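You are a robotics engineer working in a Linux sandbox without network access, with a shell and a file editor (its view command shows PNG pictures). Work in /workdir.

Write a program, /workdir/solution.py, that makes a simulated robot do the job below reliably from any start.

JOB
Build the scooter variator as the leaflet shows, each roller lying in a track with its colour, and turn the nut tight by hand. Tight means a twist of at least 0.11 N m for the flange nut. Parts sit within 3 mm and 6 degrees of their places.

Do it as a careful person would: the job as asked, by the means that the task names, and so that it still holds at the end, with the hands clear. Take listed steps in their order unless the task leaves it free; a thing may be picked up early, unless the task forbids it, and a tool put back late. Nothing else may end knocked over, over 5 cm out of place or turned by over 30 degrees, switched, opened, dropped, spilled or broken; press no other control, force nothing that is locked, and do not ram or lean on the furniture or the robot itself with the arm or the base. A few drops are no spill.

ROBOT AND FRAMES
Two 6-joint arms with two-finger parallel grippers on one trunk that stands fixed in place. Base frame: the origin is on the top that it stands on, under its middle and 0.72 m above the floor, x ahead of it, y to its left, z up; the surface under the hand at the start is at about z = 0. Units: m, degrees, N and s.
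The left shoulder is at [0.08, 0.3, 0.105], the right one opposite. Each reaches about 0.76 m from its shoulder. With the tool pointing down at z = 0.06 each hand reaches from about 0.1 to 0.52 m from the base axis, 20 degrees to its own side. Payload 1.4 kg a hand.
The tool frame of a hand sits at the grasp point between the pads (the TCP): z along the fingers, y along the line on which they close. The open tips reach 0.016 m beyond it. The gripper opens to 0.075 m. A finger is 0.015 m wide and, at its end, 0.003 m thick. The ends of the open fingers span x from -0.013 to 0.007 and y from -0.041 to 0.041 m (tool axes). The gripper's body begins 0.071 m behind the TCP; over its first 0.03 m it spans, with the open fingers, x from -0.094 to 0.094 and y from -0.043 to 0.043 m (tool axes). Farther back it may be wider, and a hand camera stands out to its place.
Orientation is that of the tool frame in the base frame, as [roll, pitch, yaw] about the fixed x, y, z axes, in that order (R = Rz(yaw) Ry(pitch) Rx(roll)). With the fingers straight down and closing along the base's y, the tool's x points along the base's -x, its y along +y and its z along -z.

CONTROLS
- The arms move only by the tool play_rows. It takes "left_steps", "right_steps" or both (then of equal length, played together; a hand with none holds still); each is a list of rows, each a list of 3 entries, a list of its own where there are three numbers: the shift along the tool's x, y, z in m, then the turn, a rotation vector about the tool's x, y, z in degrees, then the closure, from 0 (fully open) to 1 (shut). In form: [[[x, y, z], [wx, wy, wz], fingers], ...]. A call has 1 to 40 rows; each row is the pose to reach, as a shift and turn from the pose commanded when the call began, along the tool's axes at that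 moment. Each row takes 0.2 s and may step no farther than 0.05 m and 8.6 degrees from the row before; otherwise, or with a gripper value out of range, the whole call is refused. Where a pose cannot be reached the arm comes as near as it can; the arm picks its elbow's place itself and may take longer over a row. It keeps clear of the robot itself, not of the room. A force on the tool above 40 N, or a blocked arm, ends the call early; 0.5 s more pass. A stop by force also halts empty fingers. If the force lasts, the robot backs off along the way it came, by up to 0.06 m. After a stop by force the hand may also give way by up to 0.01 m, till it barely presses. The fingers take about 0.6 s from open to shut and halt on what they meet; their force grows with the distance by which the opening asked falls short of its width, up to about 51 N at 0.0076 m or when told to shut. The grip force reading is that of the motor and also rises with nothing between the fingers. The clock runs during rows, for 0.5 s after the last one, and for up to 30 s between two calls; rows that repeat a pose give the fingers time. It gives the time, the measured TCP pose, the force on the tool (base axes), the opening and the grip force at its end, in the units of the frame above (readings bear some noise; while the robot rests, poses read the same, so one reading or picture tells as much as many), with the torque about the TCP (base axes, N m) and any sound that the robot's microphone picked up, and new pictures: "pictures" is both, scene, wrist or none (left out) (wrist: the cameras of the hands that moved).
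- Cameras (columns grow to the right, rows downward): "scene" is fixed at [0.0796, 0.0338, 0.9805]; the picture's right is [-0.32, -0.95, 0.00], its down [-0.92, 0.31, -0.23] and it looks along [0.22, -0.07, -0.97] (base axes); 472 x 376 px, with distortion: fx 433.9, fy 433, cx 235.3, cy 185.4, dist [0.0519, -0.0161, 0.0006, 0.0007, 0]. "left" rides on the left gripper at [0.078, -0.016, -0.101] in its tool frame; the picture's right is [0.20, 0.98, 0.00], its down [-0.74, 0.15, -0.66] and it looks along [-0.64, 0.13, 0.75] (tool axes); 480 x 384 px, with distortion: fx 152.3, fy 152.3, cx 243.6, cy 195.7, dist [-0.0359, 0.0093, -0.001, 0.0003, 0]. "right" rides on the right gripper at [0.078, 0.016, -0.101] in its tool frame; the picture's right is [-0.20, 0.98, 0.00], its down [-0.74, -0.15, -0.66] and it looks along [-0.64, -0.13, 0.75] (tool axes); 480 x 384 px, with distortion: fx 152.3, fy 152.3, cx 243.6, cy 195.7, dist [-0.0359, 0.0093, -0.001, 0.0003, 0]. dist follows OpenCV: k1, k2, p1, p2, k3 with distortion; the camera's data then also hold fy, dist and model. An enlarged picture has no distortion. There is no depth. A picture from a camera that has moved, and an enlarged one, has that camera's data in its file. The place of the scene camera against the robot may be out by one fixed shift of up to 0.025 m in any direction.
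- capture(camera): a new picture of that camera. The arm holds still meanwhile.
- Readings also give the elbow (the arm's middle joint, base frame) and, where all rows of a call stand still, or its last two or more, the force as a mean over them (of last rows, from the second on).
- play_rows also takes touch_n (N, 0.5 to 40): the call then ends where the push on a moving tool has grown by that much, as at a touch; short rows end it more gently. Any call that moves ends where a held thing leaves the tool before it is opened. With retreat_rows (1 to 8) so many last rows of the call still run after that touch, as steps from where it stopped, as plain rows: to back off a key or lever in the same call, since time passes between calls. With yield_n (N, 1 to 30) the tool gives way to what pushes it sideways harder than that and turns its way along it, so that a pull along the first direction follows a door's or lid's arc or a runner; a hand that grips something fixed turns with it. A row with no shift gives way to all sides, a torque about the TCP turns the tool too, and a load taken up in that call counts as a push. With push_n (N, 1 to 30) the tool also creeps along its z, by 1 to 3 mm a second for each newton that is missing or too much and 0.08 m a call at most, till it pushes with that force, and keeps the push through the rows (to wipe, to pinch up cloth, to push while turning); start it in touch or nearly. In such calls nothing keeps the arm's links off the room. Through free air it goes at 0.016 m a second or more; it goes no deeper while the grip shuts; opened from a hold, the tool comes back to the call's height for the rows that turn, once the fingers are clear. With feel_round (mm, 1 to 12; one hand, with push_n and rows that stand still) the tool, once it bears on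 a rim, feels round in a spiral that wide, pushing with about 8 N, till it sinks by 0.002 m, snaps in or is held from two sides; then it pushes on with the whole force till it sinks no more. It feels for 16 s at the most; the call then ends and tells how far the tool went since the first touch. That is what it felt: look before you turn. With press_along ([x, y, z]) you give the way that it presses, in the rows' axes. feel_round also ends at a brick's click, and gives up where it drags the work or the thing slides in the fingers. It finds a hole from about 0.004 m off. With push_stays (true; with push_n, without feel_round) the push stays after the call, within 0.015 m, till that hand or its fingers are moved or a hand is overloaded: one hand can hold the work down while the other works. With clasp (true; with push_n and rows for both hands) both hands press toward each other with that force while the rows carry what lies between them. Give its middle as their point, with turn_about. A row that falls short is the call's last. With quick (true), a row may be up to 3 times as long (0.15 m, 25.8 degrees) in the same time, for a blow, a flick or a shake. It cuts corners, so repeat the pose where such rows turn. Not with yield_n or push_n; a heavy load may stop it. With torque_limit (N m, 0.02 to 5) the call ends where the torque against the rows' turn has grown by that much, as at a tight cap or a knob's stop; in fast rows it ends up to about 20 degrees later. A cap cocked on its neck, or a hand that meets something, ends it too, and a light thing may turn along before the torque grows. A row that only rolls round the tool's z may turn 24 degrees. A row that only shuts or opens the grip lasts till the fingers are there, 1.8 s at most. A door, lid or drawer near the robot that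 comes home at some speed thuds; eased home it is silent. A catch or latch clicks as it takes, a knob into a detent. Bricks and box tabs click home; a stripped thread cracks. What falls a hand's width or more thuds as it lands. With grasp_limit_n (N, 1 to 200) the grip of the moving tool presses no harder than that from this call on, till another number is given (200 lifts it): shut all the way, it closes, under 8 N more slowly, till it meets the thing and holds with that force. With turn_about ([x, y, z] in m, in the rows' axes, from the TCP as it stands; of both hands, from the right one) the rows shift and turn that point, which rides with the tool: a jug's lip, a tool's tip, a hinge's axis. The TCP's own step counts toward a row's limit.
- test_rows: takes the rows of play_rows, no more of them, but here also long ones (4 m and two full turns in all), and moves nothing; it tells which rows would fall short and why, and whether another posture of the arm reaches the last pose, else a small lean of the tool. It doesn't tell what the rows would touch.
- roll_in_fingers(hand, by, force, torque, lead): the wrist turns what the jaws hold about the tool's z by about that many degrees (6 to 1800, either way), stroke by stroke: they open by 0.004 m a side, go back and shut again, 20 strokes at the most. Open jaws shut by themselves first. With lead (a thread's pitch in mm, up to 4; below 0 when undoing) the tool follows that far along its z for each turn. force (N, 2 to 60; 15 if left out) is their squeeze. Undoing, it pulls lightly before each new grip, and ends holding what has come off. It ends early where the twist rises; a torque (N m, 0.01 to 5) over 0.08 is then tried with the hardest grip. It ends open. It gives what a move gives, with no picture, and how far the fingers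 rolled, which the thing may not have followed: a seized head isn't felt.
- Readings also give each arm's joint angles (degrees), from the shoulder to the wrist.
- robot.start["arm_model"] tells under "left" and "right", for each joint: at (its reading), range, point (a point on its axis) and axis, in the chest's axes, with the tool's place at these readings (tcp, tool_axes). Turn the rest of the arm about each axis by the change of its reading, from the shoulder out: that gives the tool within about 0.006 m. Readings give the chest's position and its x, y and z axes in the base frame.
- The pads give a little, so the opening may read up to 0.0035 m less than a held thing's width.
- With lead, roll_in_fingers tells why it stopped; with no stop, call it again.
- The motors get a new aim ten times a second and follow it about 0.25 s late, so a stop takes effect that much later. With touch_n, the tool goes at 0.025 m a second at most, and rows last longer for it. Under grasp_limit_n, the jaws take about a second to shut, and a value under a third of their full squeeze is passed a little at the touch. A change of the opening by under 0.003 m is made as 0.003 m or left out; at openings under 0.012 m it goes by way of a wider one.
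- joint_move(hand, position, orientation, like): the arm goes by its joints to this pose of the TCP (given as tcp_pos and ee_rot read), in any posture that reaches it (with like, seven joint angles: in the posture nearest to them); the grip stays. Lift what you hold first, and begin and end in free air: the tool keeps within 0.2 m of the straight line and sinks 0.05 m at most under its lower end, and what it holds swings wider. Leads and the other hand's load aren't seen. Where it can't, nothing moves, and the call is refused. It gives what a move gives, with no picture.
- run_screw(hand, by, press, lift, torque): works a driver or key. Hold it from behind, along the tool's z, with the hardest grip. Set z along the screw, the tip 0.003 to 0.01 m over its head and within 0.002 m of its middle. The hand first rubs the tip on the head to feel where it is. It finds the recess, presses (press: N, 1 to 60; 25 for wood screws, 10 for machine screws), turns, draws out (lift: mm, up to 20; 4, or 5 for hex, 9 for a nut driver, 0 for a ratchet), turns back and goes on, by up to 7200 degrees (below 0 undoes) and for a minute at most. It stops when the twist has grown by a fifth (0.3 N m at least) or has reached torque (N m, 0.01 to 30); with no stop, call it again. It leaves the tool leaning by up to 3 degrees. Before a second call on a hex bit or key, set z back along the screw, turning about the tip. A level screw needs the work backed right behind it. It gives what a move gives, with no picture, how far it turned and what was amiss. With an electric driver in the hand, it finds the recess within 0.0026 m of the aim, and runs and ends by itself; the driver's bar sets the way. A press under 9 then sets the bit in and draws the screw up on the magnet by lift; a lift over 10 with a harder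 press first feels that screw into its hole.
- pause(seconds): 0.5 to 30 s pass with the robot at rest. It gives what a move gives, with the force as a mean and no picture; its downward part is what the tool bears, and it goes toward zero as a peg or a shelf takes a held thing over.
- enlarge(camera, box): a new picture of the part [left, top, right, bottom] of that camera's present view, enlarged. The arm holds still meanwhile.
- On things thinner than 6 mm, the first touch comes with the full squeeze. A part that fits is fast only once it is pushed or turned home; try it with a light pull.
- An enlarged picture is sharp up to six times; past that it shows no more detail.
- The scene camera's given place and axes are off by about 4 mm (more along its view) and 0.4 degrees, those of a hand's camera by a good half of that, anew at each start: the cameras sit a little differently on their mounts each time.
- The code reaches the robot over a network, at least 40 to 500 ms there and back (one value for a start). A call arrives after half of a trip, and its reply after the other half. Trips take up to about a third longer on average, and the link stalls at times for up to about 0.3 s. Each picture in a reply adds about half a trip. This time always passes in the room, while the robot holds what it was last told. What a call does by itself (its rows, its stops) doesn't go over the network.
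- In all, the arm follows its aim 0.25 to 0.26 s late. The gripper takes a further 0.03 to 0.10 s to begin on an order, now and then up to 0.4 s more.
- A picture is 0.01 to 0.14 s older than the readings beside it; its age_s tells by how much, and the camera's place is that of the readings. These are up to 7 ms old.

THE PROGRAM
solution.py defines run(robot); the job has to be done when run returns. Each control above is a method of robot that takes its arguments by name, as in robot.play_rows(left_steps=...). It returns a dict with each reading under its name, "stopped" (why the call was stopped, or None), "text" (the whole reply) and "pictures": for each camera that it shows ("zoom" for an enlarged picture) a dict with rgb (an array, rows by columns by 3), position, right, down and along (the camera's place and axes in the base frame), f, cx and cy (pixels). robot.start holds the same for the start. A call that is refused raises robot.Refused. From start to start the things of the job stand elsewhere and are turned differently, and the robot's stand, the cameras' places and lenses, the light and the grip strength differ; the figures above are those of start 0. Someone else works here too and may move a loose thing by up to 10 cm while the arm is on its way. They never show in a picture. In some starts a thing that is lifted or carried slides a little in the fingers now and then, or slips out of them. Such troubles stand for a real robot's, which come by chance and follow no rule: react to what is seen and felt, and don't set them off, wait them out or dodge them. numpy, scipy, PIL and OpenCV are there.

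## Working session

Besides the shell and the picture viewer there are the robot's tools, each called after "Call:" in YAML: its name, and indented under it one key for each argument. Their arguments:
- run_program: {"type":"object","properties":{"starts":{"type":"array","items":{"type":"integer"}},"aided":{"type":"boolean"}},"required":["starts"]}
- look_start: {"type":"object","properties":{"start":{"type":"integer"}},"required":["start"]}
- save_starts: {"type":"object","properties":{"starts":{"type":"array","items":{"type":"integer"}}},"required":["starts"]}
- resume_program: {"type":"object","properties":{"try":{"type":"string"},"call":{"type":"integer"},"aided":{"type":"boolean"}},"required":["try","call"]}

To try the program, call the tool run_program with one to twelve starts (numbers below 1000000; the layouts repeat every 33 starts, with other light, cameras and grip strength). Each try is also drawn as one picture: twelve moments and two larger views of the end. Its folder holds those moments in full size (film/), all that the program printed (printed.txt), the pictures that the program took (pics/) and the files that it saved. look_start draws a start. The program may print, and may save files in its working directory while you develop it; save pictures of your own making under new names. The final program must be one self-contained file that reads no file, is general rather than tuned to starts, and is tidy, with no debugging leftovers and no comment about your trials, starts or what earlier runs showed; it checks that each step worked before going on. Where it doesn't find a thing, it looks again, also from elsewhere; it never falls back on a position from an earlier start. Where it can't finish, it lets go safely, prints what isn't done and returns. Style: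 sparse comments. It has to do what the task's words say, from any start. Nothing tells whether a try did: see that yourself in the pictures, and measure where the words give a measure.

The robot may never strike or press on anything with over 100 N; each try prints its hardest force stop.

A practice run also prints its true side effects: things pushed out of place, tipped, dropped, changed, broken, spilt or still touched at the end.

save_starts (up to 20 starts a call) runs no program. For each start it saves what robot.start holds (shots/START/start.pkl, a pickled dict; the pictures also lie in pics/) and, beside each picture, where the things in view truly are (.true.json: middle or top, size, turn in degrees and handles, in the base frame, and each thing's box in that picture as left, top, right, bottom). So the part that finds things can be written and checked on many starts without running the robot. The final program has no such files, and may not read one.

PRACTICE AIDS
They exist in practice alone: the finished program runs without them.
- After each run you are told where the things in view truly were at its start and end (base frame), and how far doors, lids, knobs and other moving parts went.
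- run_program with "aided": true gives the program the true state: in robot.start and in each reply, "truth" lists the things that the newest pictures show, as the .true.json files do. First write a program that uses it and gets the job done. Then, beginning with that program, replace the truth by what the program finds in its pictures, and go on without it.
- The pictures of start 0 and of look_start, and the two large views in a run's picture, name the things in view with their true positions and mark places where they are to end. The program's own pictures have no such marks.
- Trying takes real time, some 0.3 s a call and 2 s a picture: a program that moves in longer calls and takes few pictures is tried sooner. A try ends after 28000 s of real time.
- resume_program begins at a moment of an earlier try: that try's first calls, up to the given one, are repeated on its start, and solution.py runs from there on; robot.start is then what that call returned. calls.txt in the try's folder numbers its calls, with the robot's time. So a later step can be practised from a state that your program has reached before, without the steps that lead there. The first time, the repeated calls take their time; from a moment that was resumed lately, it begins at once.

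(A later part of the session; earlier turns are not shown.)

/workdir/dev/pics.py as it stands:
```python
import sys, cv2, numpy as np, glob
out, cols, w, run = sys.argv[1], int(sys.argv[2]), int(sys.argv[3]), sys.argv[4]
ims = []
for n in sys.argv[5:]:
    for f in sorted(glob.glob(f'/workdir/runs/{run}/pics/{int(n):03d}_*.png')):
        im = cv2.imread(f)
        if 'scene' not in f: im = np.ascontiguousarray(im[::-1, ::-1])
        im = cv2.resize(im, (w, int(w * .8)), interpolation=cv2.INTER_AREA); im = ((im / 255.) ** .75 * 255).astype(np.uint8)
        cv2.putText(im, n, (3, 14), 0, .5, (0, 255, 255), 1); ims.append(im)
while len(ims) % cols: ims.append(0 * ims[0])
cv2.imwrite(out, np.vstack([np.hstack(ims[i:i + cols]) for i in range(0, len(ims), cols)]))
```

Call:
run_program:
  starts: [619,620,621,622,623,624,625,626,627,628,630,631]

```text
start 619: the program ran to its end; ended at 6959 s after 5784 calls; force stops 0; side effects: none; picture: runs/076_start619/film.png
truly, at the start (base frame, m): long steel sleeve middle [0.341, -0.223, 0.019], turned -172.0 degrees; red roller middle [0.216, 0.294, 0.019], turned 160.0 degrees; red roller middle [0.197, 0.242, 0.019], turned 160.0 degrees; red roller middle [0.179, 0.19, 0.019], turned 160.0 degrees; green roller middle [0.346, 0.202, 0.019], turned -143.0 degrees; green roller middle [0.379, 0.159, 0.019], turned -143.0 degrees; green roller middle [0.413, 0.115, 0.019], turned -143.0 degrees; notched ramp plate middle [0.448, -0.301, 0.006], turned -177.0 degrees; white slide piece middle [0.263, -0.332, 0.009], turned 141.0 degrees; white slide piece middle [0.386, 0.032, 0.009], turned 163.0 degrees; white slide piece middle [0.273, -0.133, 0.009], turned -176.0 degrees; short black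 spacer middle [0.437, -0.023, 0.004], turned -122.0 degrees; flange nut middle [0.28, -0.405, 0.006], turned 2.0 degrees; grooved roller strip middle [0.379, 0.158, 0.006], turned -53.0 degrees; grooved roller strip middle [0.197, 0.242, 0.006], turned -110.0 degrees; belt spray can middle [0.675, 0.5, 0.095], turned -65.0 degrees
truly, at the end (base frame, m): red roller middle [0.275, 0.012, 0.053], turned 151.0 degrees; red roller middle [0.295, -0.024, 0.053], turned -89.0 degrees; red roller middle [0.316, 0.012, 0.053], turned 32.0 degrees; green roller middle [0.295, 0.024, 0.053], turned -90.0 degrees; green roller middle [0.274, -0.012, 0.053], turned -151.0 degrees; green roller middle [0.317, -0.012, 0.053], turned -30.0 degrees; notched ramp plate middle [0.295, 0.0, 0.068], turned -90.0 degrees; white slide piece middle [0.317, -0.037, 0.067], turned -60.0 degrees; white slide piece middle [0.316, 0.037, 0.067], turned 60.0 degrees; white slide piece middle [0.253, 0.0, 0.067], turned 178.0 degrees; short black spacer middle [0.437, -0.023, 0.004], turned -122.0 degrees; flange nut middle [0.28, -0.405, 0.006], turned 2.0 degrees; grooved roller strip middle [0.197, 0.242, 0.006], turned -110.0 degrees; grooved roller strip middle [0.379, 0.158, 0.006], turned -53.0 degrees
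Setback: the slide piece doesn't go into its seat
Setback: the slide piece doesn't show in its seat
Setback: the slide piece doesn't go into its seat
Setback: the slide piece doesn't go into its seat
Setback: the slide piece doesn't go into its seat
Setback: the slide piece doesn't go into its seat
Setback: the slide piece doesn't go into its seat
Setback: the slide piece doesn't go into its seat
Setback: the slide piece doesn't go into its seat
Setback: the slide piece doesn't go into its seat
Setback: the slide piece doesn't go into its seat
Setback: the slide piece doesn't go into its seat
Setback: the slide piece doesn't go into its seat
Setback: the slide piece doesn't go into its seat
Setback: the slide piece doesn't go into its seat
Setback: the slide piece doesn't go into its seat
Setback: the slide piece doesn't show in its seat
Setback: the slide piece is out of reach
Setback: the slide piece doesn't go into its seat
Setback: the slide piece doesn't go into its seat
Setback: the slide piece doesn't go into its seat
Setback: the slide piece doesn't go into its seat
Setback: the slide piece doesn't go into its seat
Setback: something holds the right hand up
Setback: the slide piece doesn't go into its seat
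Setback: the slide piece is out of reach
Stopped: the slide piece is out of reach. Not done: fit 2 x slide piece, fit 1 x spacer, fit 1 x nut, tighten the nut

start 620: the program ran to its end; ended at 1094 s after 895 calls; force stops 0; side effects: none; picture: runs/076_start620/film.png
truly, at the start (base frame, m): long steel sleeve middle [0.425, -0.065, 0.019], turned -77.0 degrees; red roller middle [0.227, 0.294, 0.019], turned -166.0 degrees; red roller middle [0.241, 0.241, 0.019], turned -166.0 degrees; red roller middle [0.255, 0.188, 0.019], turned -166.0 degrees; green roller middle [0.382, 0.316, 0.019], turned 175.0 degrees; green roller middle [0.377, 0.261, 0.019], turned 175.0 degrees; green roller middle [0.372, 0.206, 0.019], turned 175.0 degrees; notched ramp plate middle [0.414, -0.331, 0.006], turned 78.0 degrees; white slide piece middle [0.443, 0.105, 0.009], turned 13.0 degrees; white slide piece middle [0.419, -0.212, 0.009], turned -24.0 degrees; white slide piece middle [0.356, -0.228, 0.009], turned 57.0 degrees; short black spacer middle [0.451, 0.002, 0.004], turned -46.0 degrees; flange nut middle [0.176, -0.118, 0.006], turned -118.0 degrees; grooved roller strip middle [0.377, 0.261, 0.006], turned -95.0 degrees; grooved roller strip middle [0.241, 0.241, 0.006], turned -76.0 degrees; leaflet middle [0.592, 0.029, 0.133], turned -91.0 degrees
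truly, at the end (base frame, m): long steel sleeve middle [0.295, 0.0, 0.043], turned -62.0 degrees; red roller middle [0.295, -0.024, 0.053], turned -89.0 degrees; red roller middle [0.274, 0.012, 0.053], turned 151.0 degrees; red roller middle [0.316, 0.013, 0.053], turned -150.0 degrees; green roller middle [0.275, -0.012, 0.053], turned -149.0 degrees; green roller middle [0.295, 0.024, 0.053], turned -90.0 degrees; green roller middle [0.316, -0.012, 0.053], turned -29.0 degrees; notched ramp plate middle [0.295, 0.0, 0.068], turned 150.0 degrees; white slide piece middle [0.252, 0.0, 0.067], turned 180.0 degrees; white slide piece middle [0.316, 0.036, 0.067], turned 59.0 degrees; white slide piece middle [0.316, -0.036, 0.067], turned -60.0 degrees; short black spacer middle [0.295, 0.0, 0.078], turned -63.0 degrees; flange nut middle [0.295, 0.0, 0.088], turned 149.0 degrees; grooved roller strip middle [0.241, 0.241, 0.006], turned -76.0 degrees; grooved roller strip middle [0.377, 0.261, 0.006], turned -95.0 degrees
The variator is built and its nut is tight.

start 621: the program ran to its end; ended at 1294 s after 919 calls; force stops 0; side effects: none; picture: runs/076_start621/film.png
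truly, at the start (base frame, m): long steel sleeve middle [0.457, 0.13, 0.019], turned -136.0 degrees; red roller middle [0.174, 0.356, 0.019], turned 168.0 degrees; red roller middle [0.163, 0.302, 0.019], turned 168.0 degrees; red roller middle [0.152, 0.249, 0.019], turned 168.0 degrees; green roller middle [0.394, 0.348, 0.019], turned 179.0 degrees; green roller middle [0.393, 0.293, 0.019], turned 179.0 degrees; green roller middle [0.391, 0.238, 0.019], turned 179.0 degrees; notched ramp plate middle [0.454, -0.168, 0.006], turned -180.0 degrees; white slide piece middle [0.114, -0.109, 0.009], turned 103.0 degrees; white slide piece middle [0.471, -0.019, 0.009], turned -141.0 degrees; white slide piece middle [0.136, -0.249, 0.009], turned -94.0 degrees; short black spacer middle [0.344, -0.065, 0.004], turned 146.0 degrees; flange nut middle [0.22, -0.181, 0.006], turned 155.0 degrees; grooved roller strip middle [0.393, 0.293, 0.006], turned -91.0 degrees; grooved roller strip middle [0.163, 0.302, 0.006], turned -102.0 degrees; leaflet middle [0.624, 0.1, 0.133], turned -90.0 degrees
truly, at the end (base frame, m): long steel sleeve middle [0.295, 0.1, 0.043], turned -13.0 degrees; red roller middle [0.316, 0.112, 0.053], turned -149.0 degrees; green roller middle [0.316, 0.087, 0.053], turned -28.0 degrees; green roller middle [0.295, 0.125, 0.053], turned -90.0 degrees; green roller middle [0.274, 0.088, 0.053], turned -150.0 degrees; notched ramp plate middle [0.295, 0.1, 0.068], turned -91.0 degrees; white slide piece middle [0.316, 0.136, 0.067], turned 60.0 degrees; white slide piece middle [0.253, 0.1, 0.067], turned 180.0 degrees; white slide piece middle [0.316, 0.062, 0.067], turned -60.0 degrees; short black spacer middle [0.295, 0.1, 0.078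], turned 160.0 degrees; flange nut middle [0.295, 0.1, 0.088], turned 148.0 degrees; grooved roller strip middle [0.163, 0.302, 0.006], turned -102.0 degrees; grooved roller strip middle [0.393, 0.293, 0.006], turned -91.0 degrees
The variator is built and its nut is tight.

start 622: the program ran to its end; ended at 1214 s after 918 calls; force stops 0; side effects: none; picture: runs/076_start622/film.png
truly, at the start (base frame, m): long steel sleeve middle [0.481, -0.023, 0.019], turned -19.0 degrees; red roller middle [0.23, 0.185, 0.019], turned 151.0 degrees; red roller middle [0.204, 0.137, 0.019], turned 151.0 degrees; red roller middle [0.177, 0.089, 0.019], turned 151.0 degrees; green roller middle [0.351, 0.208, 0.019], turned -156.0 degrees; green roller middle [0.373, 0.158, 0.019], turned -156.0 degrees; green roller middle [0.395, 0.108, 0.019], turned -156.0 degrees; notched ramp plate middle [0.404, -0.385, 0.006], turned -152.0 degrees; white slide piece middle [0.446, -0.184, 0.009], turned -154.0 degrees; white slide piece middle [0.43, -0.281, 0.009], turned -125.0 degrees; short black spacer middle [0.154, -0.261, 0.004], turned -9.0 degrees; flange nut middle [0.13, -0.207, 0.006], turned -156.0 degrees; grooved roller strip middle [0.373, 0.158, 0.006], turned -66.0 degrees; grooved roller strip middle [0.204, 0.137, 0.006], turned -119.0 degrees; belt spray can middle [0.675, 0.4, 0.095], turned -65.0 degrees; leaflet middle [0.622, -0.077, 0.133], turned -93.0 degrees
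truly, at the end (base frame, m): long steel sleeve middle [0.295, -0.1, 0.043], turned 117.0 degrees; red roller middle [0.316, -0.088, 0.053], turned 31.0 degrees; red roller middle [0.295, -0.125, 0.053], turned -90.0 degrees; red roller middle [0.275, -0.088, 0.053], turned 150.0 degrees; green roller middle [0.295, -0.076, 0.053], turned -90.0 degrees; green roller middle [0.274, -0.112, 0.053], turned -150.0 degrees; green roller middle [0.316, -0.113, 0.053], turned -30.0 degrees; notched ramp plate middle [0.295, -0.1, 0.068], turned -90.0 degrees; white slide piece middle [0.316, -0.063, 0.067], turned 59.0 degrees; white slide piece middle [0.253, -0.1, 0.067], turned 180.0 degrees; white slide piece middle [0.316, -0.136, 0.067], turned -61.0 degrees; short black spacer middle [0.295, -0.1, 0.078], turned 155.0 degrees; flange nut middle [0.295, -0.1, 0.088], turned 151.0 degrees; grooved roller strip middle [0.204, 0.137, 0.006], turned -119.0 degrees; grooved roller strip middle [0.373, 0.158, 0.006], turned -66.0 degrees
The variator is built and its nut is tight.

start 623: the program ran to its end; ended at 1326 s after 919 calls; force stops 0; side effects: none; picture: runs/076_start623/film.png
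truly, at the start (base frame, m): long steel sleeve middle [0.174, -0.245, 0.019], turned 18.0 degrees; red roller middle [0.256, 0.438, 0.019], turned 174.0 degrees; red roller middle [0.251, 0.384, 0.019], turned 174.0 degrees; red roller middle [0.245, 0.329, 0.019], turned 174.0 degrees; green roller middle [0.395, 0.399, 0.019], turned 172.0 degrees; green roller middle [0.387, 0.344, 0.019], turned 172.0 degrees; green roller middle [0.379, 0.29, 0.019], turned 172.0 degrees; notched ramp plate middle [0.314, -0.02, 0.006], turned -53.0 degrees; white slide piece middle [0.138, 0.199, 0.009], turned -29.0 degrees; white slide piece middle [0.417, 0.192, 0.009], turned 158.0 degrees; white slide piece middle [0.438, -0.173, 0.009], turned 19.0 degrees; short black spacer middle [0.101, -0.007, 0.004], turned 5.0 degrees; flange nut middle [0.089, -0.07, 0.006], turned 127.0 degrees; grooved roller strip middle [0.386, 0.344, 0.006], turned -98.0 degrees; grooved roller strip middle [0.25, 0.384, 0.006], turned -96.0 degrees; leaflet middle [0.554, 0.07, 0.133], turned -91.0 degrees
truly, at the end (base frame, m): red roller middle [0.224, 0.163, 0.053], turned 150.0 degrees; red roller middle [0.266, 0.162, 0.053], turned 29.0 degrees; red roller middle [0.245, 0.126, 0.053], turned -89.0 degrees; green roller middle [0.266, 0.137, 0.053], turned 150.0 degrees; green roller middle [0.224, 0.138, 0.053], turned -151.0 degrees; green roller middle [0.245, 0.175, 0.053], turned 90.0 degrees; notched ramp plate middle [0.245, 0.15, 0.068], turned -91.0 degrees; white slide piece middle [0.266, 0.186, 0.067], turned 60.0 degrees; white slide piece middle [0.203, 0.15, 0.067], turned 180.0 degrees; white slide piece middle [0.266, 0.113, 0.067], turned -60.0 degrees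; short black spacer middle [0.245, 0.15, 0.078], turned -102.0 degrees; flange nut middle [0.245, 0.15, 0.088], turned 89.0 degrees; grooved roller strip middle [0.25, 0.384, 0.006], turned -96.0 degrees; grooved roller strip middle [0.386, 0.344, 0.006], turned -98.0 degrees
The variator is built and its nut is tight.

start 624: the program ran to its end; ended at 1284 s after 923 calls; force stops 0; side effects: none; picture: runs/076_start624/film.png
truly, at the start (base frame, m): long steel sleeve middle [0.355, 0.033, 0.019], turned 176.0 degrees; red roller middle [0.252, 0.357, 0.019], turned -168.0 degrees; red roller middle [0.264, 0.304, 0.019], turned -168.0 degrees; red roller middle [0.276, 0.25, 0.019], turned -168.0 degrees; green roller middle [0.35, 0.319, 0.019], turned 178.0 degrees; green roller middle [0.348, 0.264, 0.019], turned 178.0 degrees; green roller middle [0.347, 0.209, 0.019], turned 178.0 degrees; notched ramp plate middle [0.3, -0.194, 0.006], turned -8.0 degrees; white slide piece middle [0.154, 0.12, 0.009], turned -69.0 degrees; white slide piece middle [0.185, -0.193, 0.009], turned -31.0 degrees; white slide piece middle [0.386, -0.116, 0.009], turned -105.0 degrees; short black spacer middle [0.44, 0.09, 0.004], turned 45.0 degrees; flange nut middle [0.128, -0.197, 0.006], turned 160.0 degrees; grooved roller strip middle [0.348, 0.264, 0.006], turned -92.0 degrees; grooved roller strip middle [0.264, 0.304, 0.006], turned -78.0 degrees; leaflet middle [0.58, 0.098, 0.133], turned -91.0 degrees
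truly, at the end (base frame, m): long steel sleeve middle [0.245, 0.05, 0.043], turned -171.0 degrees; red roller middle [0.245, 0.025, 0.053], turned 90.0 degrees; red roller middle [0.223, 0.062, 0.053], turned 150.0 degrees; red roller middle [0.266, 0.062, 0.053], turned 30.0 degrees; green roller middle [0.223, 0.038, 0.053], turned 30.0 degrees; green roller middle [0.245, 0.074, 0.053], turned 90.0 degrees; green roller middle [0.266, 0.038, 0.053], turned -29.0 degrees; notched ramp plate middle [0.245, 0.05, 0.068], turned -90.0 degrees; white slide piece middle [0.266, 0.086, 0.067], turned 60.0 degrees; white slide piece middle [0.203, 0.05, 0.067], turned 179.0 degrees; white slide piece middle [0.266, 0.014, 0.067], turned -61.0 degrees; short black spacer middle [0.245, 0.05, 0.078], turned -123.0 degrees; flange nut middle [0.245, 0.05, 0.088], turned -31.0 degrees; grooved roller strip middle [0.264, 0.304, 0.006], turned -78.0 degrees; grooved roller strip middle [0.348, 0.264, 0.006], turned -92.0 degrees
Setback: the green roller is not where it was
The variator is built and its nut is tight.

start 625: the program ran to its end; ended at 1162 s after 857 calls; force stops 0; side effects: none; picture: runs/076_start625/film.png
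truly, at the start (base frame, m): long steel sleeve middle [0.189, -0.095, 0.019], turned -176.0 degrees; red roller middle [0.211, 0.285, 0.019], turned 170.0 degrees; red roller middle [0.201, 0.231, 0.019], turned 170.0 degrees; red roller middle [0.192, 0.177, 0.019], turned 170.0 degrees; green roller middle [0.368, 0.274, 0.019], turned 179.0 degrees; green roller middle [0.368, 0.219, 0.019], turned 179.0 degrees; green roller middle [0.367, 0.164, 0.019], turned 179.0 degrees; notched ramp plate middle [0.19, -0.327, 0.006], turned -136.0 degrees; white slide piece middle [0.437, -0.04, 0.009], turned 50.0 degrees; white slide piece middle [0.263, -0.16, 0.009], turned -100.0 degrees; white slide piece middle [0.303, -0.133, 0.009], turned -143.0 degrees; short black spacer middle [0.302, -0.204, 0.004], turned 34.0 degrees; flange nut middle [0.186, -0.186, 0.006], turned -21.0 degrees; grooved roller strip middle [0.367, 0.219, 0.006], turned -91.0 degrees; grooved roller strip middle [0.201, 0.231, 0.006], turned -100.0 degrees; leaflet middle [0.576, -0.111, 0.133], turned -94.0 degrees
truly, at the end (base frame, m): long steel sleeve middle [0.295, 0.0, 0.043], turned -176.0 degrees; red roller middle [0.295, -0.024, 0.053], turned -89.0 degrees; red roller middle [0.274, 0.012, 0.053], turned 152.0 degrees; red roller middle [0.315, 0.012, 0.053], turned 28.0 degrees; green roller middle [0.274, -0.013, 0.053], turned -149.0 degrees; green roller middle [0.295, 0.025, 0.053], turned 90.0 degrees; green roller middle [0.316, -0.013, 0.053], turned -30.0 degrees; notched ramp plate middle [0.295, 0.0, 0.068], turned -90.0 degrees; white slide piece middle [0.316, 0.036, 0.067], turned 60.0 degrees; white slide piece middle [0.316, -0.036, 0.067], turned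 -61.0 degrees; white slide piece middle [0.253, 0.0, 0.067], turned -180.0 degrees; short black spacer middle [0.295, 0.0, 0.078], turned -88.0 degrees; flange nut middle [0.295, 0.0, 0.088], turned -149.0 degrees; grooved roller strip middle [0.201, 0.231, 0.006], turned -100.0 degrees; grooved roller strip middle [0.367, 0.219, 0.006], turned -91.0 degrees
The variator is built and its nut is tight.

start 626: the program ran to its end; ended at 1205 s after 936 calls; force stops 0; side effects: none; picture: runs/076_start626/film.png
truly, at the start (base frame, m): long steel sleeve middle [0.118, 0.103, 0.019], turned -95.0 degrees; red roller middle [0.232, 0.406, 0.019], turned -165.0 degrees; red roller middle [0.246, 0.353, 0.019], turned -165.0 degrees; red roller middle [0.26, 0.3, 0.019], turned -165.0 degrees; green roller middle [0.37, 0.361, 0.019], turned -176.0 degrees; green roller middle [0.374, 0.306, 0.019], turned -176.0 degrees; green roller middle [0.377, 0.251, 0.019], turned -176.0 degrees; notched ramp plate middle [0.432, 0.028, 0.006], turned 91.0 degrees; white slide piece middle [0.116, -0.191, 0.009], turned -173.0 degrees; white slide piece middle [0.354, -0.234, 0.009], turned 43.0 degrees; white slide piece middle [0.309, -0.086, 0.009], turned -34.0 degrees; short black spacer middle [0.37, -0.158, 0.004], turned 12.0 degrees; flange nut middle [0.188, -0.023, 0.006], turned 175.0 degrees; grooved roller strip middle [0.374, 0.306, 0.006], turned -86.0 degrees; grooved roller strip middle [0.246, 0.353, 0.006], turned -75.0 degrees; leaflet middle [0.607, 0.109, 0.133], turned -94.0 degrees
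truly, at the end (base frame, m): long steel sleeve middle [0.295, 0.1, 0.043], turned 54.0 degrees; red roller middle [0.316, 0.112, 0.053], turned 27.0 degrees; red roller middle [0.295, 0.075, 0.053], turned 91.0 degrees; red roller middle [0.274, 0.112, 0.053], turned 151.0 degrees; green roller middle [0.295, 0.125, 0.053], turned -91.0 degrees; green roller middle [0.275, 0.088, 0.053], turned -150.0 degrees; green roller middle [0.315, 0.088, 0.053], turned -30.0 degrees; notched ramp plate middle [0.295, 0.1, 0.068], turned -91.0 degrees; white slide piece middle [0.317, 0.137, 0.067], turned 60.0 degrees; white slide piece middle [0.316, 0.064, 0.067], turned -60.0 degrees; white slide piece middle [0.253, 0.1, 0.067], turned 180.0 degrees; short black spacer middle [0.295, 0.1, 0.078], turned 24.0 degrees; flange nut middle [0.295, 0.1, 0.088], turned -150.0 degrees; grooved roller strip middle [0.246, 0.353, 0.006], turned -75.0 degrees; grooved roller strip middle [0.373, 0.306, 0.006], turned -86.0 degrees
The variator is built and its nut is tight.

start 627: the program ran to its end; ended at 1221 s after 918 calls; force stops 0; side effects: none; picture: runs/076_start627/film.png
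truly, at the start (base frame, m): long steel sleeve middle [0.471, -0.087, 0.019], turned -13.0 degrees; red roller middle [0.264, 0.239, 0.019], turned -172.0 degrees; red roller middle [0.271, 0.184, 0.019], turned -172.0 degrees; green roller middle [0.375, 0.282, 0.019], turned -161.0 degrees; green roller middle [0.392, 0.23, 0.019], turned -161.0 degrees; green roller middle [0.41, 0.178, 0.019], turned -161.0 degrees; notched ramp plate middle [0.375, -0.215, 0.006], turned -62.0 degrees; white slide piece middle [0.147, -0.196, 0.009], turned 174.0 degrees; white slide piece middle [0.282, -0.248, 0.009], turned -9.0 degrees; white slide piece middle [0.364, -0.331, 0.009], turned 41.0 degrees; flange nut middle [0.168, -0.154, 0.006], turned -143.0 degrees; grooved roller strip middle [0.392, 0.23, 0.006], turned -71.0 degrees; grooved roller strip middle [0.271, 0.184, 0.006], turned -82.0 degrees; belt spray can middle [0.675, 0.5, 0.095], turned -65.0 degrees; leaflet middle [0.624, 0.0, 0.133], turned -90.0 degrees
truly, at the end (base frame, m): long steel sleeve middle [0.295, 0.0, 0.043], turned 2.0 degrees; red roller middle [0.316, 0.012, 0.053], turned 30.0 degrees; red roller middle [0.273, 0.012, 0.053], turned 150.0 degrees; red roller middle [0.295, -0.024, 0.053], turned -89.0 degrees; green roller middle [0.274, -0.012, 0.053], turned -148.0 degrees; green roller middle [0.295, 0.024, 0.053], turned 90.0 degrees; green roller middle [0.316, -0.012, 0.053], turned -32.0 degrees; notched ramp plate middle [0.295, 0.0, 0.068], turned 149.0 degrees; white slide piece middle [0.252, 0.0, 0.067], turned 179.0 degrees; white slide piece middle [0.316, -0.036, 0.067], turned -61.0 degrees; short black spacer middle [0.295, 0.0, 0.078], turned -82.0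 degrees; flange nut middle [0.295, 0.0, 0.088], turned 92.0 degrees; grooved roller strip middle [0.271, 0.184, 0.006], turned -82.0 degrees; grooved roller strip middle [0.392, 0.23, 0.006], turned -71.0 degrees
The variator is built and its nut is tight.

start 628: the program ran to its end; ended at 1076 s after 866 calls; force stops 0; side effects: none; picture: runs/076_start628/film.png
truly, at the start (base frame, m): long steel sleeve middle [0.484, 0.056, 0.019], turned 44.0 degrees; red roller middle [0.161, 0.315, 0.019], turned -177.0 degrees; red roller middle [0.164, 0.26, 0.019], turned -177.0 degrees; red roller middle [0.167, 0.206, 0.019], turned -177.0 degrees; green roller middle [0.336, 0.281, 0.019], turned -152.0 degrees; green roller middle [0.362, 0.232, 0.019], turned -152.0 degrees; green roller middle [0.389, 0.184, 0.019], turned -152.0 degrees; notched ramp plate middle [0.323, -0.174, 0.006], turned -77.0 degrees; white slide piece middle [0.48, 0.139, 0.009], turned 59.0 degrees; white slide piece middle [0.448, 0.013, 0.009], turned 59.0 degrees; white slide piece middle [0.401, 0.117, 0.009], turned -154.0 degrees; short black spacer middle [0.232, -0.301, 0.004], turned -97.0 degrees; flange nut middle [0.102, -0.022, 0.006], turned -133.0 degrees; grooved roller strip middle [0.362, 0.232, 0.006], turned -62.0 degrees; grooved roller strip middle [0.164, 0.26, 0.006], turned -87.0 degrees; leaflet middle [0.619, 0.005, 0.133], turned -88.0 degrees
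truly, at the end (base frame, m): long steel sleeve middle [0.295, 0.05, 0.043], turned 29.0 degrees; red roller middle [0.273, 0.062, 0.053], turned -30.0 degrees; red roller middle [0.317, 0.062, 0.053], turned 29.0 degrees; green roller middle [0.274, 0.038, 0.053], turned -150.0 degrees; green roller middle [0.295, 0.074, 0.053], turned 90.0 degrees; green roller middle [0.317, 0.038, 0.053], turned -30.0 degrees; notched ramp plate middle [0.295, 0.05, 0.068], turned -91.0 degrees; white slide piece middle [0.253, 0.05, 0.067], turned 179.0 degrees; white slide piece middle [0.316, 0.013, 0.067], turned -60.0 degrees; white slide piece middle [0.316, 0.086, 0.067], turned 59.0 degrees; short black spacer middle [0.295, 0.05, 0.078], turned -143.0 degrees; flange nut middle [0.295, 0.05, 0.088], turned -91.0 degrees; grooved roller strip middle [0.164, 0.26, 0.006], turned -87.0 degrees; grooved roller strip middle [0.362, 0.232, 0.006], turned -62.0 degrees
The variator is built and its nut is tight.

start 630: the program ran to its end; ended at 1162 s after 892 calls; force stops 0; side effects: none; picture: runs/076_start630/film.png
truly, at the start (base frame, m): long steel sleeve middle [0.262, -0.176, 0.019], turned 141.0 degrees; red roller middle [0.258, 0.214, 0.019], turned 146.0 degrees; red roller middle [0.227, 0.168, 0.019], turned 146.0 degrees; red roller middle [0.197, 0.123, 0.019], turned 146.0 degrees; green roller middle [0.429, 0.17, 0.019], turned 176.0 degrees; green roller middle [0.426, 0.115, 0.019], turned 176.0 degrees; green roller middle [0.422, 0.06, 0.019], turned 176.0 degrees; notched ramp plate middle [0.342, -0.273, 0.006], turned 98.0 degrees; white slide piece middle [0.138, -0.127, 0.009], turned -83.0 degrees; white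 slide piece middle [0.405, -0.065, 0.009], turned 27.0 degrees; white slide piece middle [0.435, -0.022, 0.009], turned 49.0 degrees; short black spacer middle [0.185, 0.044, 0.004], turned 96.0 degrees; flange nut middle [0.375, -0.117, 0.006], turned 68.0 degrees; grooved roller strip middle [0.426, 0.115, 0.006], turned -94.0 degrees; grooved roller strip middle [0.227, 0.169, 0.006], turned -124.0 degrees; leaflet middle [0.605, -0.027, 0.133], turned -87.0 degrees
truly, at the end (base frame, m): long steel sleeve middle [0.295, 0.0, 0.043], turned 94.0 degrees; red roller middle [0.295, -0.025, 0.053], turned -90.0 degrees; red roller middle [0.316, 0.012, 0.053], turned 30.0 degrees; red roller middle [0.273, 0.012, 0.053], turned -29.0 degrees; green roller middle [0.274, -0.013, 0.053], turned -150.0 degrees; green roller middle [0.295, 0.024, 0.053], turned 89.0 degrees; green roller middle [0.316, -0.012, 0.053], turned -30.0 degrees; notched ramp plate middle [0.295, 0.0, 0.068], turned 30.0 degrees; white slide piece middle [0.317, -0.038, 0.067], turned -61.0 degrees; white slide piece middle [0.316, 0.036, 0.067], turned 60.0 degrees; white slide piece middle [0.252, 0.0, 0.067], turned 179.0 degrees; short black spacer middle [0.295, 0.0, 0.078], turned 94.0 degrees; flange nut middle [0.295, 0.0, 0.088], turned -91.0 degrees; grooved roller strip middle [0.227, 0.169, 0.006], turned -124.0 degrees
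The variator is built and its nut is tight.

start 631: the program ran to its end; ended at 1166 s after 862 calls; force stops 0; side effects: none; picture: runs/076_start631/film.png
truly, at the start (base frame, m): long steel sleeve middle [0.093, 0.168, 0.019], turned -42.0 degrees; red roller middle [0.298, 0.309, 0.019], turned -177.0 degrees; red roller middle [0.301, 0.254, 0.019], turned -177.0 degrees; red roller middle [0.304, 0.199, 0.019], turned -177.0 degrees; green roller middle [0.389, 0.202, 0.019], turned -159.0 degrees; green roller middle [0.409, 0.151, 0.019], turned -159.0 degrees; green roller middle [0.429, 0.099, 0.019], turned -159.0 degrees; notched ramp plate middle [0.422, -0.292, 0.006], turned -43.0 degrees; white slide piece middle [0.342, -0.092, 0.009], turned -25.0 degrees; white slide piece middle [0.382, -0.068, 0.009], turned -24.0 degrees; white slide piece middle [0.2, 0.146, 0.009], turned -84.0 degrees; short black spacer middle [0.15, -0.114, 0.004], turned -132.0 degrees; flange nut middle [0.231, -0.328, 0.006], turned 34.0 degrees; grooved roller strip middle [0.301, 0.254, 0.006], turned -87.0 degrees; grooved roller strip middle [0.409, 0.15, 0.006], turned -69.0 degrees; leaflet middle [0.614, 0.068, 0.133], turned -92.0 degrees
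truly, at the end (base frame, m): long steel sleeve middle [0.295, 0.05, 0.043], turned -163.0 degrees; red roller middle [0.316, 0.062, 0.053], turned 30.0 degrees; red roller middle [0.273, 0.062, 0.053], turned 150.0 degrees; red roller middle [0.295, 0.025, 0.053], turned -89.0 degrees; green roller middle [0.275, 0.038, 0.053], turned -153.0 degrees; green roller middle [0.295, 0.074, 0.053], turned 90.0 degrees; green roller middle [0.315, 0.038, 0.053], turned -29.0 degrees; notched ramp plate middle [0.295, 0.05, 0.068], turned 150.0 degrees; white slide piece middle [0.316, 0.014, 0.067], turned -61.0 degrees; white slide piece middle [0.253, 0.05, 0.067], turned 180.0 degrees; white slide piece middle [0.316, 0.086, 0.067], turned 59.0 degrees; short black spacer middle [0.295, 0.05, 0.078], turned 107.0 degrees; flange nut middle [0.295, 0.05, 0.088], turned 93.0 degrees; grooved roller strip middle [0.301, 0.254, 0.006], turned -87.0 degrees
The variator is built and its nut is tight.
```

```bash
cd /workdir && sed -n 1,62p src/70_job.py && python dev/overfix.py view/h.png 076_start619 0.295 0.0 0 1 1 | cut -c1-1500; ls runs/076_start619/pics | grep scene.png | sort -n | tr '\n' ' '
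```

```text
# ---------------------------------------------------------------- the job

NUT_HOME = 82 * MM


class Builder(Handler):
    def next_kind(self):
        built = [part.kind for part in self.room.built]
        return next((kind for kind, count in STOCK.items() if built.count(kind) < count), None)

    def vacant(self, kind, seats):
        alike = ROLLERS if kind in ROLLERS else [kind]
        taken = [part.pose[:3, 3] for part in self.room.built if part.kind in alike]
        return flat([seat for seat in seats if all(norm(seat[:3, 3] - place) > 0.012 for place in taken)])

    def seats(self, kind):
        if kind not in ROLLERS:
            return self.vacant(kind, SEATS[kind])
        reddest = TRACK_SEATS[np.argsort(-self.dots)]
        return self.vacant(kind, reddest[:3] if kind is RED else reddest[3:])

    def seat_costs(self, arm, kind, holds):
        """The free seats in all their symmetries, and the cost of each with each grasp."""
        seats = flat(self.seats(kind)[:, None] @ kind.symmetries)
        tools = shift(z=kind.drop) @ self.fixture() @ seats[:, None] @ holds
        costs = self.room.costs(arm, tools, kind.grips[0].width + 0.005, kind.rise)
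        if kind in (RED, GREEN, PIECE):
            sight = apply(inverse(self.fixture()) @ tools, np.linspace(TIP, arm.mount[:3, 3], 30)[:16])
            costs += 1.5 * (upright(0, 95, 6).distance(sight).min(-1) < 0.008)
        return seats, costs

    def direct(self, part, onward):
        """The best way straight to a seat; onward gives each arm's costs at the seat by grasp."""
        grip = part.kind.grips[0]
        tools = part.pose @ grip.holds
        costs = np.array([onward[arm] + self.table_costs(arm, tools, grip.width, part) for arm in self.arms])
        side, hold = np.unravel_index(costs.argmin(), costs.shape)
        return Way(costs.min(), self.arms[side], part, grip.width, grip.holds[hold])

    def relay(self, part, onward):
        """The best way to a stop on the table, where the part lies better for taking it anew."""
        kind, ways, later = part.kind, [], {}
        for arm in self.arms:
            for grip in kind.grips:
                costs = self.table_costs(arm, part.pose @ grip.holds, grip.width, part)
                if np.isfinite(costs).any():
                    ways += self.stops(arm, part, grip.width, grip.holds, costs)
        best = Way(np.inf, None, part, 0, None)
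        self.room.loose.remove(part)
        for way in sorted(ways, key=lambda way: way.cost):
            if way.cost + 1.5 > best.cost:
                break
            if kind.tilt(way.stop) < 45:
                yaw = 15 * round(heading(way.stop[:3, 1]) / 15 - 6) * (not kind.axis[2])
                key = (*apply(way.stop, kind.middle)[:2].round(3), yaw)
                if key not in later:
                    later[key] = self.direct(Part(kind, shift(*key[:2]) @ turn(Z, yaw) @ kind.lies[0][0]), onward).cost
                way.cost += later[key]
            best = cheapest([best, way])
        self.room.loose.append(part)
503 ['043', '056', '075', '077', '084', '087', '100', '101', '102', '103', '104', '106', '106', '108', '109', '110', '111', '112', '113', '114', '115', '117', '118', '119', '125', '125', '127', '128', '129', '129', '130', '130', '132', '132', '133', '134', '135', '137', '137', '138', '139', '140', '145', '145', '146', '147', '148', '148', '149', '150', '151', '152', '153', '154', '155', '157', '157', '159', '160', '161', '162', '163', '169', '169', '169', '170', '171', '173', '174', '175', '176', '177', '179', '180', '182', '184', '189', '190', '192', '193', '194', '195', '196', '197', '198', '199', '201', '201', '202', '202', '203', '204', '210', '210', '211', '212', '212', '213', '214', '215', '216', '216', '218', '219', '219', '221', '221', '223', '223', '224', '229', '230', '231', '233', '233', '235', '236', '236', '236', '238', '239', '240', '241', '242', '243', '244', '249', '249', '250', '251', '252', '253', '254', '255', '256', '257', '258', '259', '259', '260', '264', '265', '267', '268', '269', '269', '271', '271', '272', '273', '273', '274', '276', '277', '278', '279', '281', '281', '282', '283', '283', '284', '289', '290', '291', '292',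 '292', '293', '294', '294', '296', '296', '297', '298', '300', '300', '301', '302', '303', '303', '308', '308', '308', '309', '309', '311', '311', '313', '313', '315', '315', '316', '316', '317', '319', '320', '321', '323', '323', '326', '328', '328', '330', '331', '331', '333', '333', '334', '334', '336', '337', '338', '339', '340
000_scene.png 022_scene.png 092_scene.png 746_scene.png 924_scene.png 1231_scene.png 1433_scene.png 1662_scene.png 1876_scene.png 2075_scene.png 2274_scene.png 2473_scene.png 2637_scene.png 2877_scene.png 3064_scene.png 3267_scene.png 3469_scene.png 3689_scene.png 3882_scene.png 4003_scene.png 4195_scene.png 4498_scene.png 4674_scene.png 4841_scene.png 5029_scene.png 5344_scene.png 5387_scene.png 5809_scene.png 
```

```bash
cd /workdir && sed -n 1,34p src/60_handle.py && sed -n 96,230p src/60_handle.py && cat src/25_kinds.py
```

```text
# ---------------------------------------------------------------- handling

LIFT, BACK = 0.012, 0.025
PLAY = 0.011
PINCH = shift(*TIP - 0.004 * Z)


class Way:
    """Which arm takes which part and how; with a stop, the part is put down there and not fitted."""

    def __init__(self, cost, arm, part, width, hold, stop=None):
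        self.cost, self.arm, self.part, self.width, self.hold, self.stop = cost, arm, part, width, hold, stop


def hover(tool):
    return shift(z=LIFT) @ tool @ shift(z=-BACK)


def cheapest(ways):
    return min(ways, key=lambda way: way.cost)


class Handler(Survey):
    """Takes parts up, keeps track of how they sit in the fingers and lets them go."""

    def in_fixture(self, part):
        return norm((part.middle() - self.fixture()[:3, 3])[:2]) < 0.06

    def table_costs(self, arm, tools, width, part):
        openings = [width + PLAY] + [width] * int(self.in_fixture(part))
        return np.max([self.room.costs(arm, tools, opening, LIFT, BACK, part) for opening in openings], 0)

    def fit_load(self, arm, covariance):
        """The fit of the held part in a new picture; None where the fixture hides too much of it."""
        kind, tool = arm.load.kind, inverse(arm.linkage().mount)
        picture = arm.zoom(apply(arm.tool() @ arm.load.pose, kind.middle), kind.radius + 0.008)
        blockers, expected = arm.blockers()[:1], tool @ arm.load.pose
        whole = len(picture.outline(kind.shape, expected, blockers)[0])
        blockers.append((FIXTURE, inverse(arm.camera()) @ self.fixture(), 1 * MM))
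        if len(picture.outline(kind.shape, expected, blockers)[0]) < 0.7 * whole:
            dbg('load hidden')
            return None
        starts = tool @ PINCH @ turn(Y, np.arange(-24, 25, 6)) @ inverse(PINCH) @ arm.load.pose
        starts = [expected] + [T for _, T, _ in search(picture, kind.shape, starts, 0.008, blockers)[:2]]
        fits = [Fit([picture], kind.shape, T, expected, covariance, blockers, 8) for T in starts]
        fit = max(fits, key=lambda f: f.merit + 5 * (f is fits[0]))
        if fit.share < 0.45:
            raise Setback(f"the {kind.name} can't be made out in the fingers")
        return fit

    def sight_load(self, arm):
        """Measures how the part sits in the fingers, and whether it has slid since it was first seen there."""
        kind, mount = arm.load.kind, arm.linkage().mount
        carry = adjoint(inverse(arm.grasped) @ PINCH)
        spin = spread(0, [0, 0, 4 * (kind in (SLEEVE, PLATE, SPACER))])
        tight = carry @ spread([1, 0.2, 0.8], [0.3, 1.5, 0.3]) @ carry.T + spin
        slack = carry @ spread([4, 0.2, 4], [0.3, 12, 0.3]) @ carry.T + spin
        fit = self.fit_load(arm, slack)
        if fit is None:
            return
        dbg('load', kind.name, round(fit.share, 2), fit.count, 'raw', mmdeg(between(PINCH, mount @ fit.pose @ inverse(arm.grasped) @ PINCH)), 'w %.1f' % (arm.opening * 1e3))
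        prior = inverse(mount) @ arm.grasped
        sight = unit(apply(prior, kind.middle))
        if arm.depth_bias is None:
            held = fit.fused(prior, tight, kind.radius)
            if fit.share > 0.7:
                arm.grasped = mount @ held
                arm.depth_bias = np.clip(apply(fit.pose - held, kind.middle) @ sight, -2.5 * MM, 2.5 * MM)
        else:
            fit.pose = shift(*-arm.depth_bias * sight) @ fit.pose
            held = fit.fused(prior, slack, kind.radius)
            if norm(np.cross(apply(held - prior, kind.shape.points), sight)).mean() > 1 * MM:
                dbg('SLID', kind.name, mmdeg(between(PINCH, mount @ held @ inverse(arm.grasped) @ PINCH)))
                arm.grasped = mount @ held
            else:
                held = fit.fused(prior, tight, kind.radius)
        arm.load.pose = mount @ held

    def release(self, arm, rise):
        tool = arm.tool()
        arm.glide(tool)
        arm.load = None
        arm.grip(arm.width + 0.005)
        arm.glide(shift(z=rise) @ tool)

    def free_spots(self, part):
        """Places of bare table, well clear of everything, the nearest to the part's way first."""
        size = 2 * int((part.kind.radius + 0.012) / CELL) + 1
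        wide = cv2.erode(self.bare.astype(np.uint8), cv2.getStructuringElement(cv2.MORPH_ELLIPSE, (size, size)))
        spots = GRID[::15, ::15][wide[::15, ::15] > 0]
        solids = self.room.robot(parked=True) + self.room.things(skip=part)
        gaps = np.min([solid.distance(spots) for solid in solids], 0)
        spots = spots[(gaps > part.kind.radius + 0.025) & (spots[:, 0] > 0.1)] * [1, 1, 0]
        way = norm(spots - part.middle()) + 1.2 * norm(spots - self.fixture()[:3, 3])
        return spots[np.argsort(way)][:60:3]

    def stops(self, arm, part, width, holds, costs):
        """Ways to put a part down as nearly upright as one of these grasps allows."""
        kind, spots = part.kind, self.free_spots(part)
        turned = DOWN @ turn(Y, PITCHES)[:, None] @ inverse(holds)
        costs = costs + kind.tilt(turned) / 4
        ways = []
        for i, j in enumerate(costs.argmin(1)):
            if len(spots) and costs[i, j] < costs.min() + 5:
                places = flat(pose(at=spots)[:, None] @ spins(30) @ kind.standing(turned[i, j]))
                totals = costs[i, j] + self.table_costs(arm, places @ holds[j], width, part)
                totals += 3 * norm(places[:, :3, 3] - part.middle())
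                ways += [Way(cost, arm, part, width, holds[j], place) for cost, place in zip(totals, places)]
        return [way for way in ways if np.isfinite(way.cost)]

    def set_down(self, arm, place):
        kind, tool = arm.load.kind, place @ inverse(arm.load.pose)
        self.travel(arm, arm.linkage().joints(hover(tool)))
        with suppress(Setback):
            self.sight_load(arm)
        tool = shift(z=-Part(kind, tool @ arm.load.pose).heights().min()) @ tool
        arm.glide(shift(z=0.008) @ tool)
        if arm.lower(shift(z=-0.005) @ tool, TIP, lag=9 * MM) > 9 * MM:
            raise Setback(f"the {kind.name} doesn't get down to the table")
        spot = apply(arm.tool() @ arm.load.pose, kind.middle)
        self.release(arm, LIFT + BACK)
        part = self.identify(arm, arm.zoom(spot, kind.radius + 0.025), spot, [kind], [0])
        if part is None:
            raise Setback(f"the {kind.name} did not stay where it was put")
        self.room.loose.append(part)

    def let_go(self, arm):
        """Puts down whatever the hand holds, and opens it."""
        if arm.load:
            part = Part(arm.load.kind, arm.tool() @ arm.load.pose)
            ways = self.stops(arm, part, arm.width, inverse(arm.load.pose)[None], 0)
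            if not ways:
                raise Setback(f"there is no place to put the {part.kind.name} down")
            self.set_down(arm, cheapest(ways).stop)
        elif OPEN * (1 - arm.closure) < arm.width:
            arm.grip(max(arm.opening, arm.width) + 0.006)


# ---------------------------------------------------------------- the parts

TIP = np.array([1.2, 0, 16]) * MM
DOWN = turn(Y, 180)
PITCHES = np.arange(-40, 41, 10.0)


def flat(poses):
    return np.reshape(poses, (-1, 4, 4))


def spins(step, axis=Z, period=360):
    return turn(axis, np.arange(0, period, step))


def upright(z0, z1, radius=0.0, half=(0, 0)):
    return Solid(pose(), z0, z1, radius, half)


class Grip:
    """Tool poses in a part's frame at which the pads hold it across a width, given in mm."""

    def __init__(self, width, holds):
        self.width, self.holds = width * MM, flat(holds)


def from_above(width, floor, step):
    """Grasps on a part's axis, with the lowest corner of the fingertips at a height of floor mm."""
    heights = (floor + 5.3 * np.abs(np.sin(PITCHES * DEG))) * MM
    holds = [spins(step) @ shift(z=z) @ DOWN @ turn(Y, pitch) @ shift(*-TIP) for z, pitch in zip(heights, PITCHES)]
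    return Grip(width, holds)


def from_around(width, height, frames):
    """Grasps from all sides that close along the y of one of the frames."""
    approaches = flat(flat(frames)[:, None] @ spins(10, Y))
    return Grip(width, shift(z=height * MM) @ approaches[:, None] @ spins(180) @ shift(*2 * MM * Z - TIP))


class Kind:
    """A sort of part. Its frame has z up as it lies in the variator. Sizes are given in mm.

    Its first grip serves to fit it, the others to turn it over. It looks the same after each of its symmetries.
    Its lies are the ways it can rest on a top: a tilt, and the period in which its look repeats with the yaw.
    Coming down to its seat, it may first touch at mouth above it, and it is let go at drop above it."""

    def __init__(self, name, shape, solids, grips, symmetries, lies, mouth, drop=0.0, axis=0 * Z, ups=(Z,)):
        self.name, self.shape, self.solids, self.grips, self.symmetries = name, shape, solids, grips, flat(symmetries)
        self.mouth, self.drop, self.axis, self.ups = mouth * MM, drop * MM, axis, np.array(ups)
        self.rise = max(self.mouth - self.drop + 0.01, 0.02)
        self.middle = (shape.points.max(0) + shape.points.min(0)) / 2 * Z
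        self.radius = norm(shape.points - self.middle).max()
        self.lies = [self.standing(spins(10, Z, period or 1) @ tilt) for tilt, period in lies]

    def standing(self, T):
        """The poses, shifted so that the part touches z = 0 with its middle over the origin."""
        lowest = np.minimum(apply(T, self.shape.points)[..., 2].min(-1), T[..., 2, 3])
        return pose(at=-apply(T, self.middle[None])[..., 0, :] * [1, 1, 0] - lowest[..., None] * Z) @ T

    def tilt(self, T):
        """Degrees by which the part is off lying as it has to."""
        return np.arccos((T[..., 2, :3] @ self.ups.T).max(-1).clip(-1, 1)) / DEG


def roller(colour):
    by_faces = Grip(14, spins(180)[:, None] @ DOWN @ turn(Y, PITCHES) @ shift(*2 * MM * Z - TIP))
    grips = [by_faces, from_around(18, 0, spins(15, Y, 180) @ turn(Z, 90))]
    return Kind(colour + " roller", roller_shape(), [Solid(turn(X, 90), -7, 7, 9)], grips,
                spins(180)[:, None] @ turn(Y, np.arange(-80, 81, 10)), [(pose(), 180), (turn(X, 90), 0)],
                8.5, 3.5, Y, spins(5, Y)[:, :3, 2])


def ring(name, inner, outer, height, bevel, floor, mouth, drop, propped=()):
    grips = [from_above(2 * outer, floor, 15), from_around(2 * outer, height / 2, spins(15, Z, 180)),
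             from_around(height, height / 2, turn(X, 90))]
    return Kind(name, ring_shape(inner, outer, height, bevel), [upright(0, height, outer)], grips, spins(15),
                [(pose(), 0), (turn(Y, 90), 180), *propped], mouth, drop, Z, (Z, -Z))


SLEEVE = ring("sleeve", 7.18, 10.55, 39.2, 0.9, 28, 72, 4, [(turn(Y, 79), 360)])
RED, GREEN = roller("red"), roller("green")
PROPPED = flat(turn(Y, [10, 20, 30])[:, None] @ spins(30, Z, 120))
PLATE = Kind("ramp plate", plate_shape(), [upright(0, 3.4, 51), upright(0, 11, 14)], [from_above(28, 5, 15)],
             spins(120), [(pose(), 120)] + [(tilt, 360) for tilt in PROPPED], 33)
PIECE = Kind("slide piece", piece_shape(), [upright(0, 17, half=(7, 9))],
             [from_above(18, 9.5, 180), from_around(18, 9.5, pose()), from_around(14, 9.5, turn(Z, 90))], pose(),
             [(tilt, 360) for tilt in (*spins(90, Y), turn(X, 90), turn(X, -90))], 12.5)
SPACER = ring("spacer", 7.18, 12.98, 8, 0.35, 2, 22, 0)
NUT = Kind("nut", nut_shape(), [upright(0, 2.4, 12), upright(0, 12, 9)],
           [from_above(17, 5.4, 60), from_around(24, 1.5, spins(15, Z, 180))], spins(60),
           [(pose(), 60), (turn(X, 111), 360), (DOWN, 60)], 7.6)
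STOCK = {SLEEVE: 1, RED: 3, GREEN: 3, PLATE: 1, PIECE: 3, SPACER: 1, NUT: 1}
ROLLERS = RED, GREEN
GROOVE = 10.2 * MM
FIXTURE = fixture_shape()

TRACK_SEATS = turn(Z, TRACKS) @ shift(25 * MM, 0, 53 * MM)
SEATS = {SLEEVE: [shift(z=22.8 * MM)], PLATE: [turn(Z, FINS[0]) @ shift(z=62 * MM)], SPACER: [shift(z=73 * MM)],
         PIECE: turn(Z, FINS) @ shift(42.5 * MM, 0, 57.7 * MM), NUT: [shift(z=87.5 * MM)]}


class Part:
    def __init__(self, kind, T):
        self.kind, self.pose = kind, T

    def middle(self):
        return apply(self.pose, self.kind.middle)

    def heights(self):
        return apply(self.pose, self.kind.shape.points)[:, 2]

    def solids(self):
        return [solid.moved(self.pose) for solid in self.kind.solids]
```

```bash
cd /workdir && L=$(ls runs/076_start619/pics | grep png | cut -d_ -f1 | sort -n | awk '$1+0>=470 && $1+0<=930' | tr '\n' ' '); echo $L; python dev/pics.py view/z.png 7 260 076_start619 $(echo $L | tr ' ' '\n' | head -42)
```

```text
470 472 474 475 484 485 513 514 518 520 531 533 535 536 541 542 552 553 557 558 571 572 582 583 586 587 601 602 617 618 622 623 637 638 651 652 667 668 675 676 684 685 700 701 707 708 712 713 729 743 746 749 751 759 761 763 764 766 767 780 781 798 799 812 813 819 820 829 830 844 845 849 850 865 866 869 870 877 878 881 882 907 908 912 913 917 918 920 921 924 925 927 928 929 930
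```

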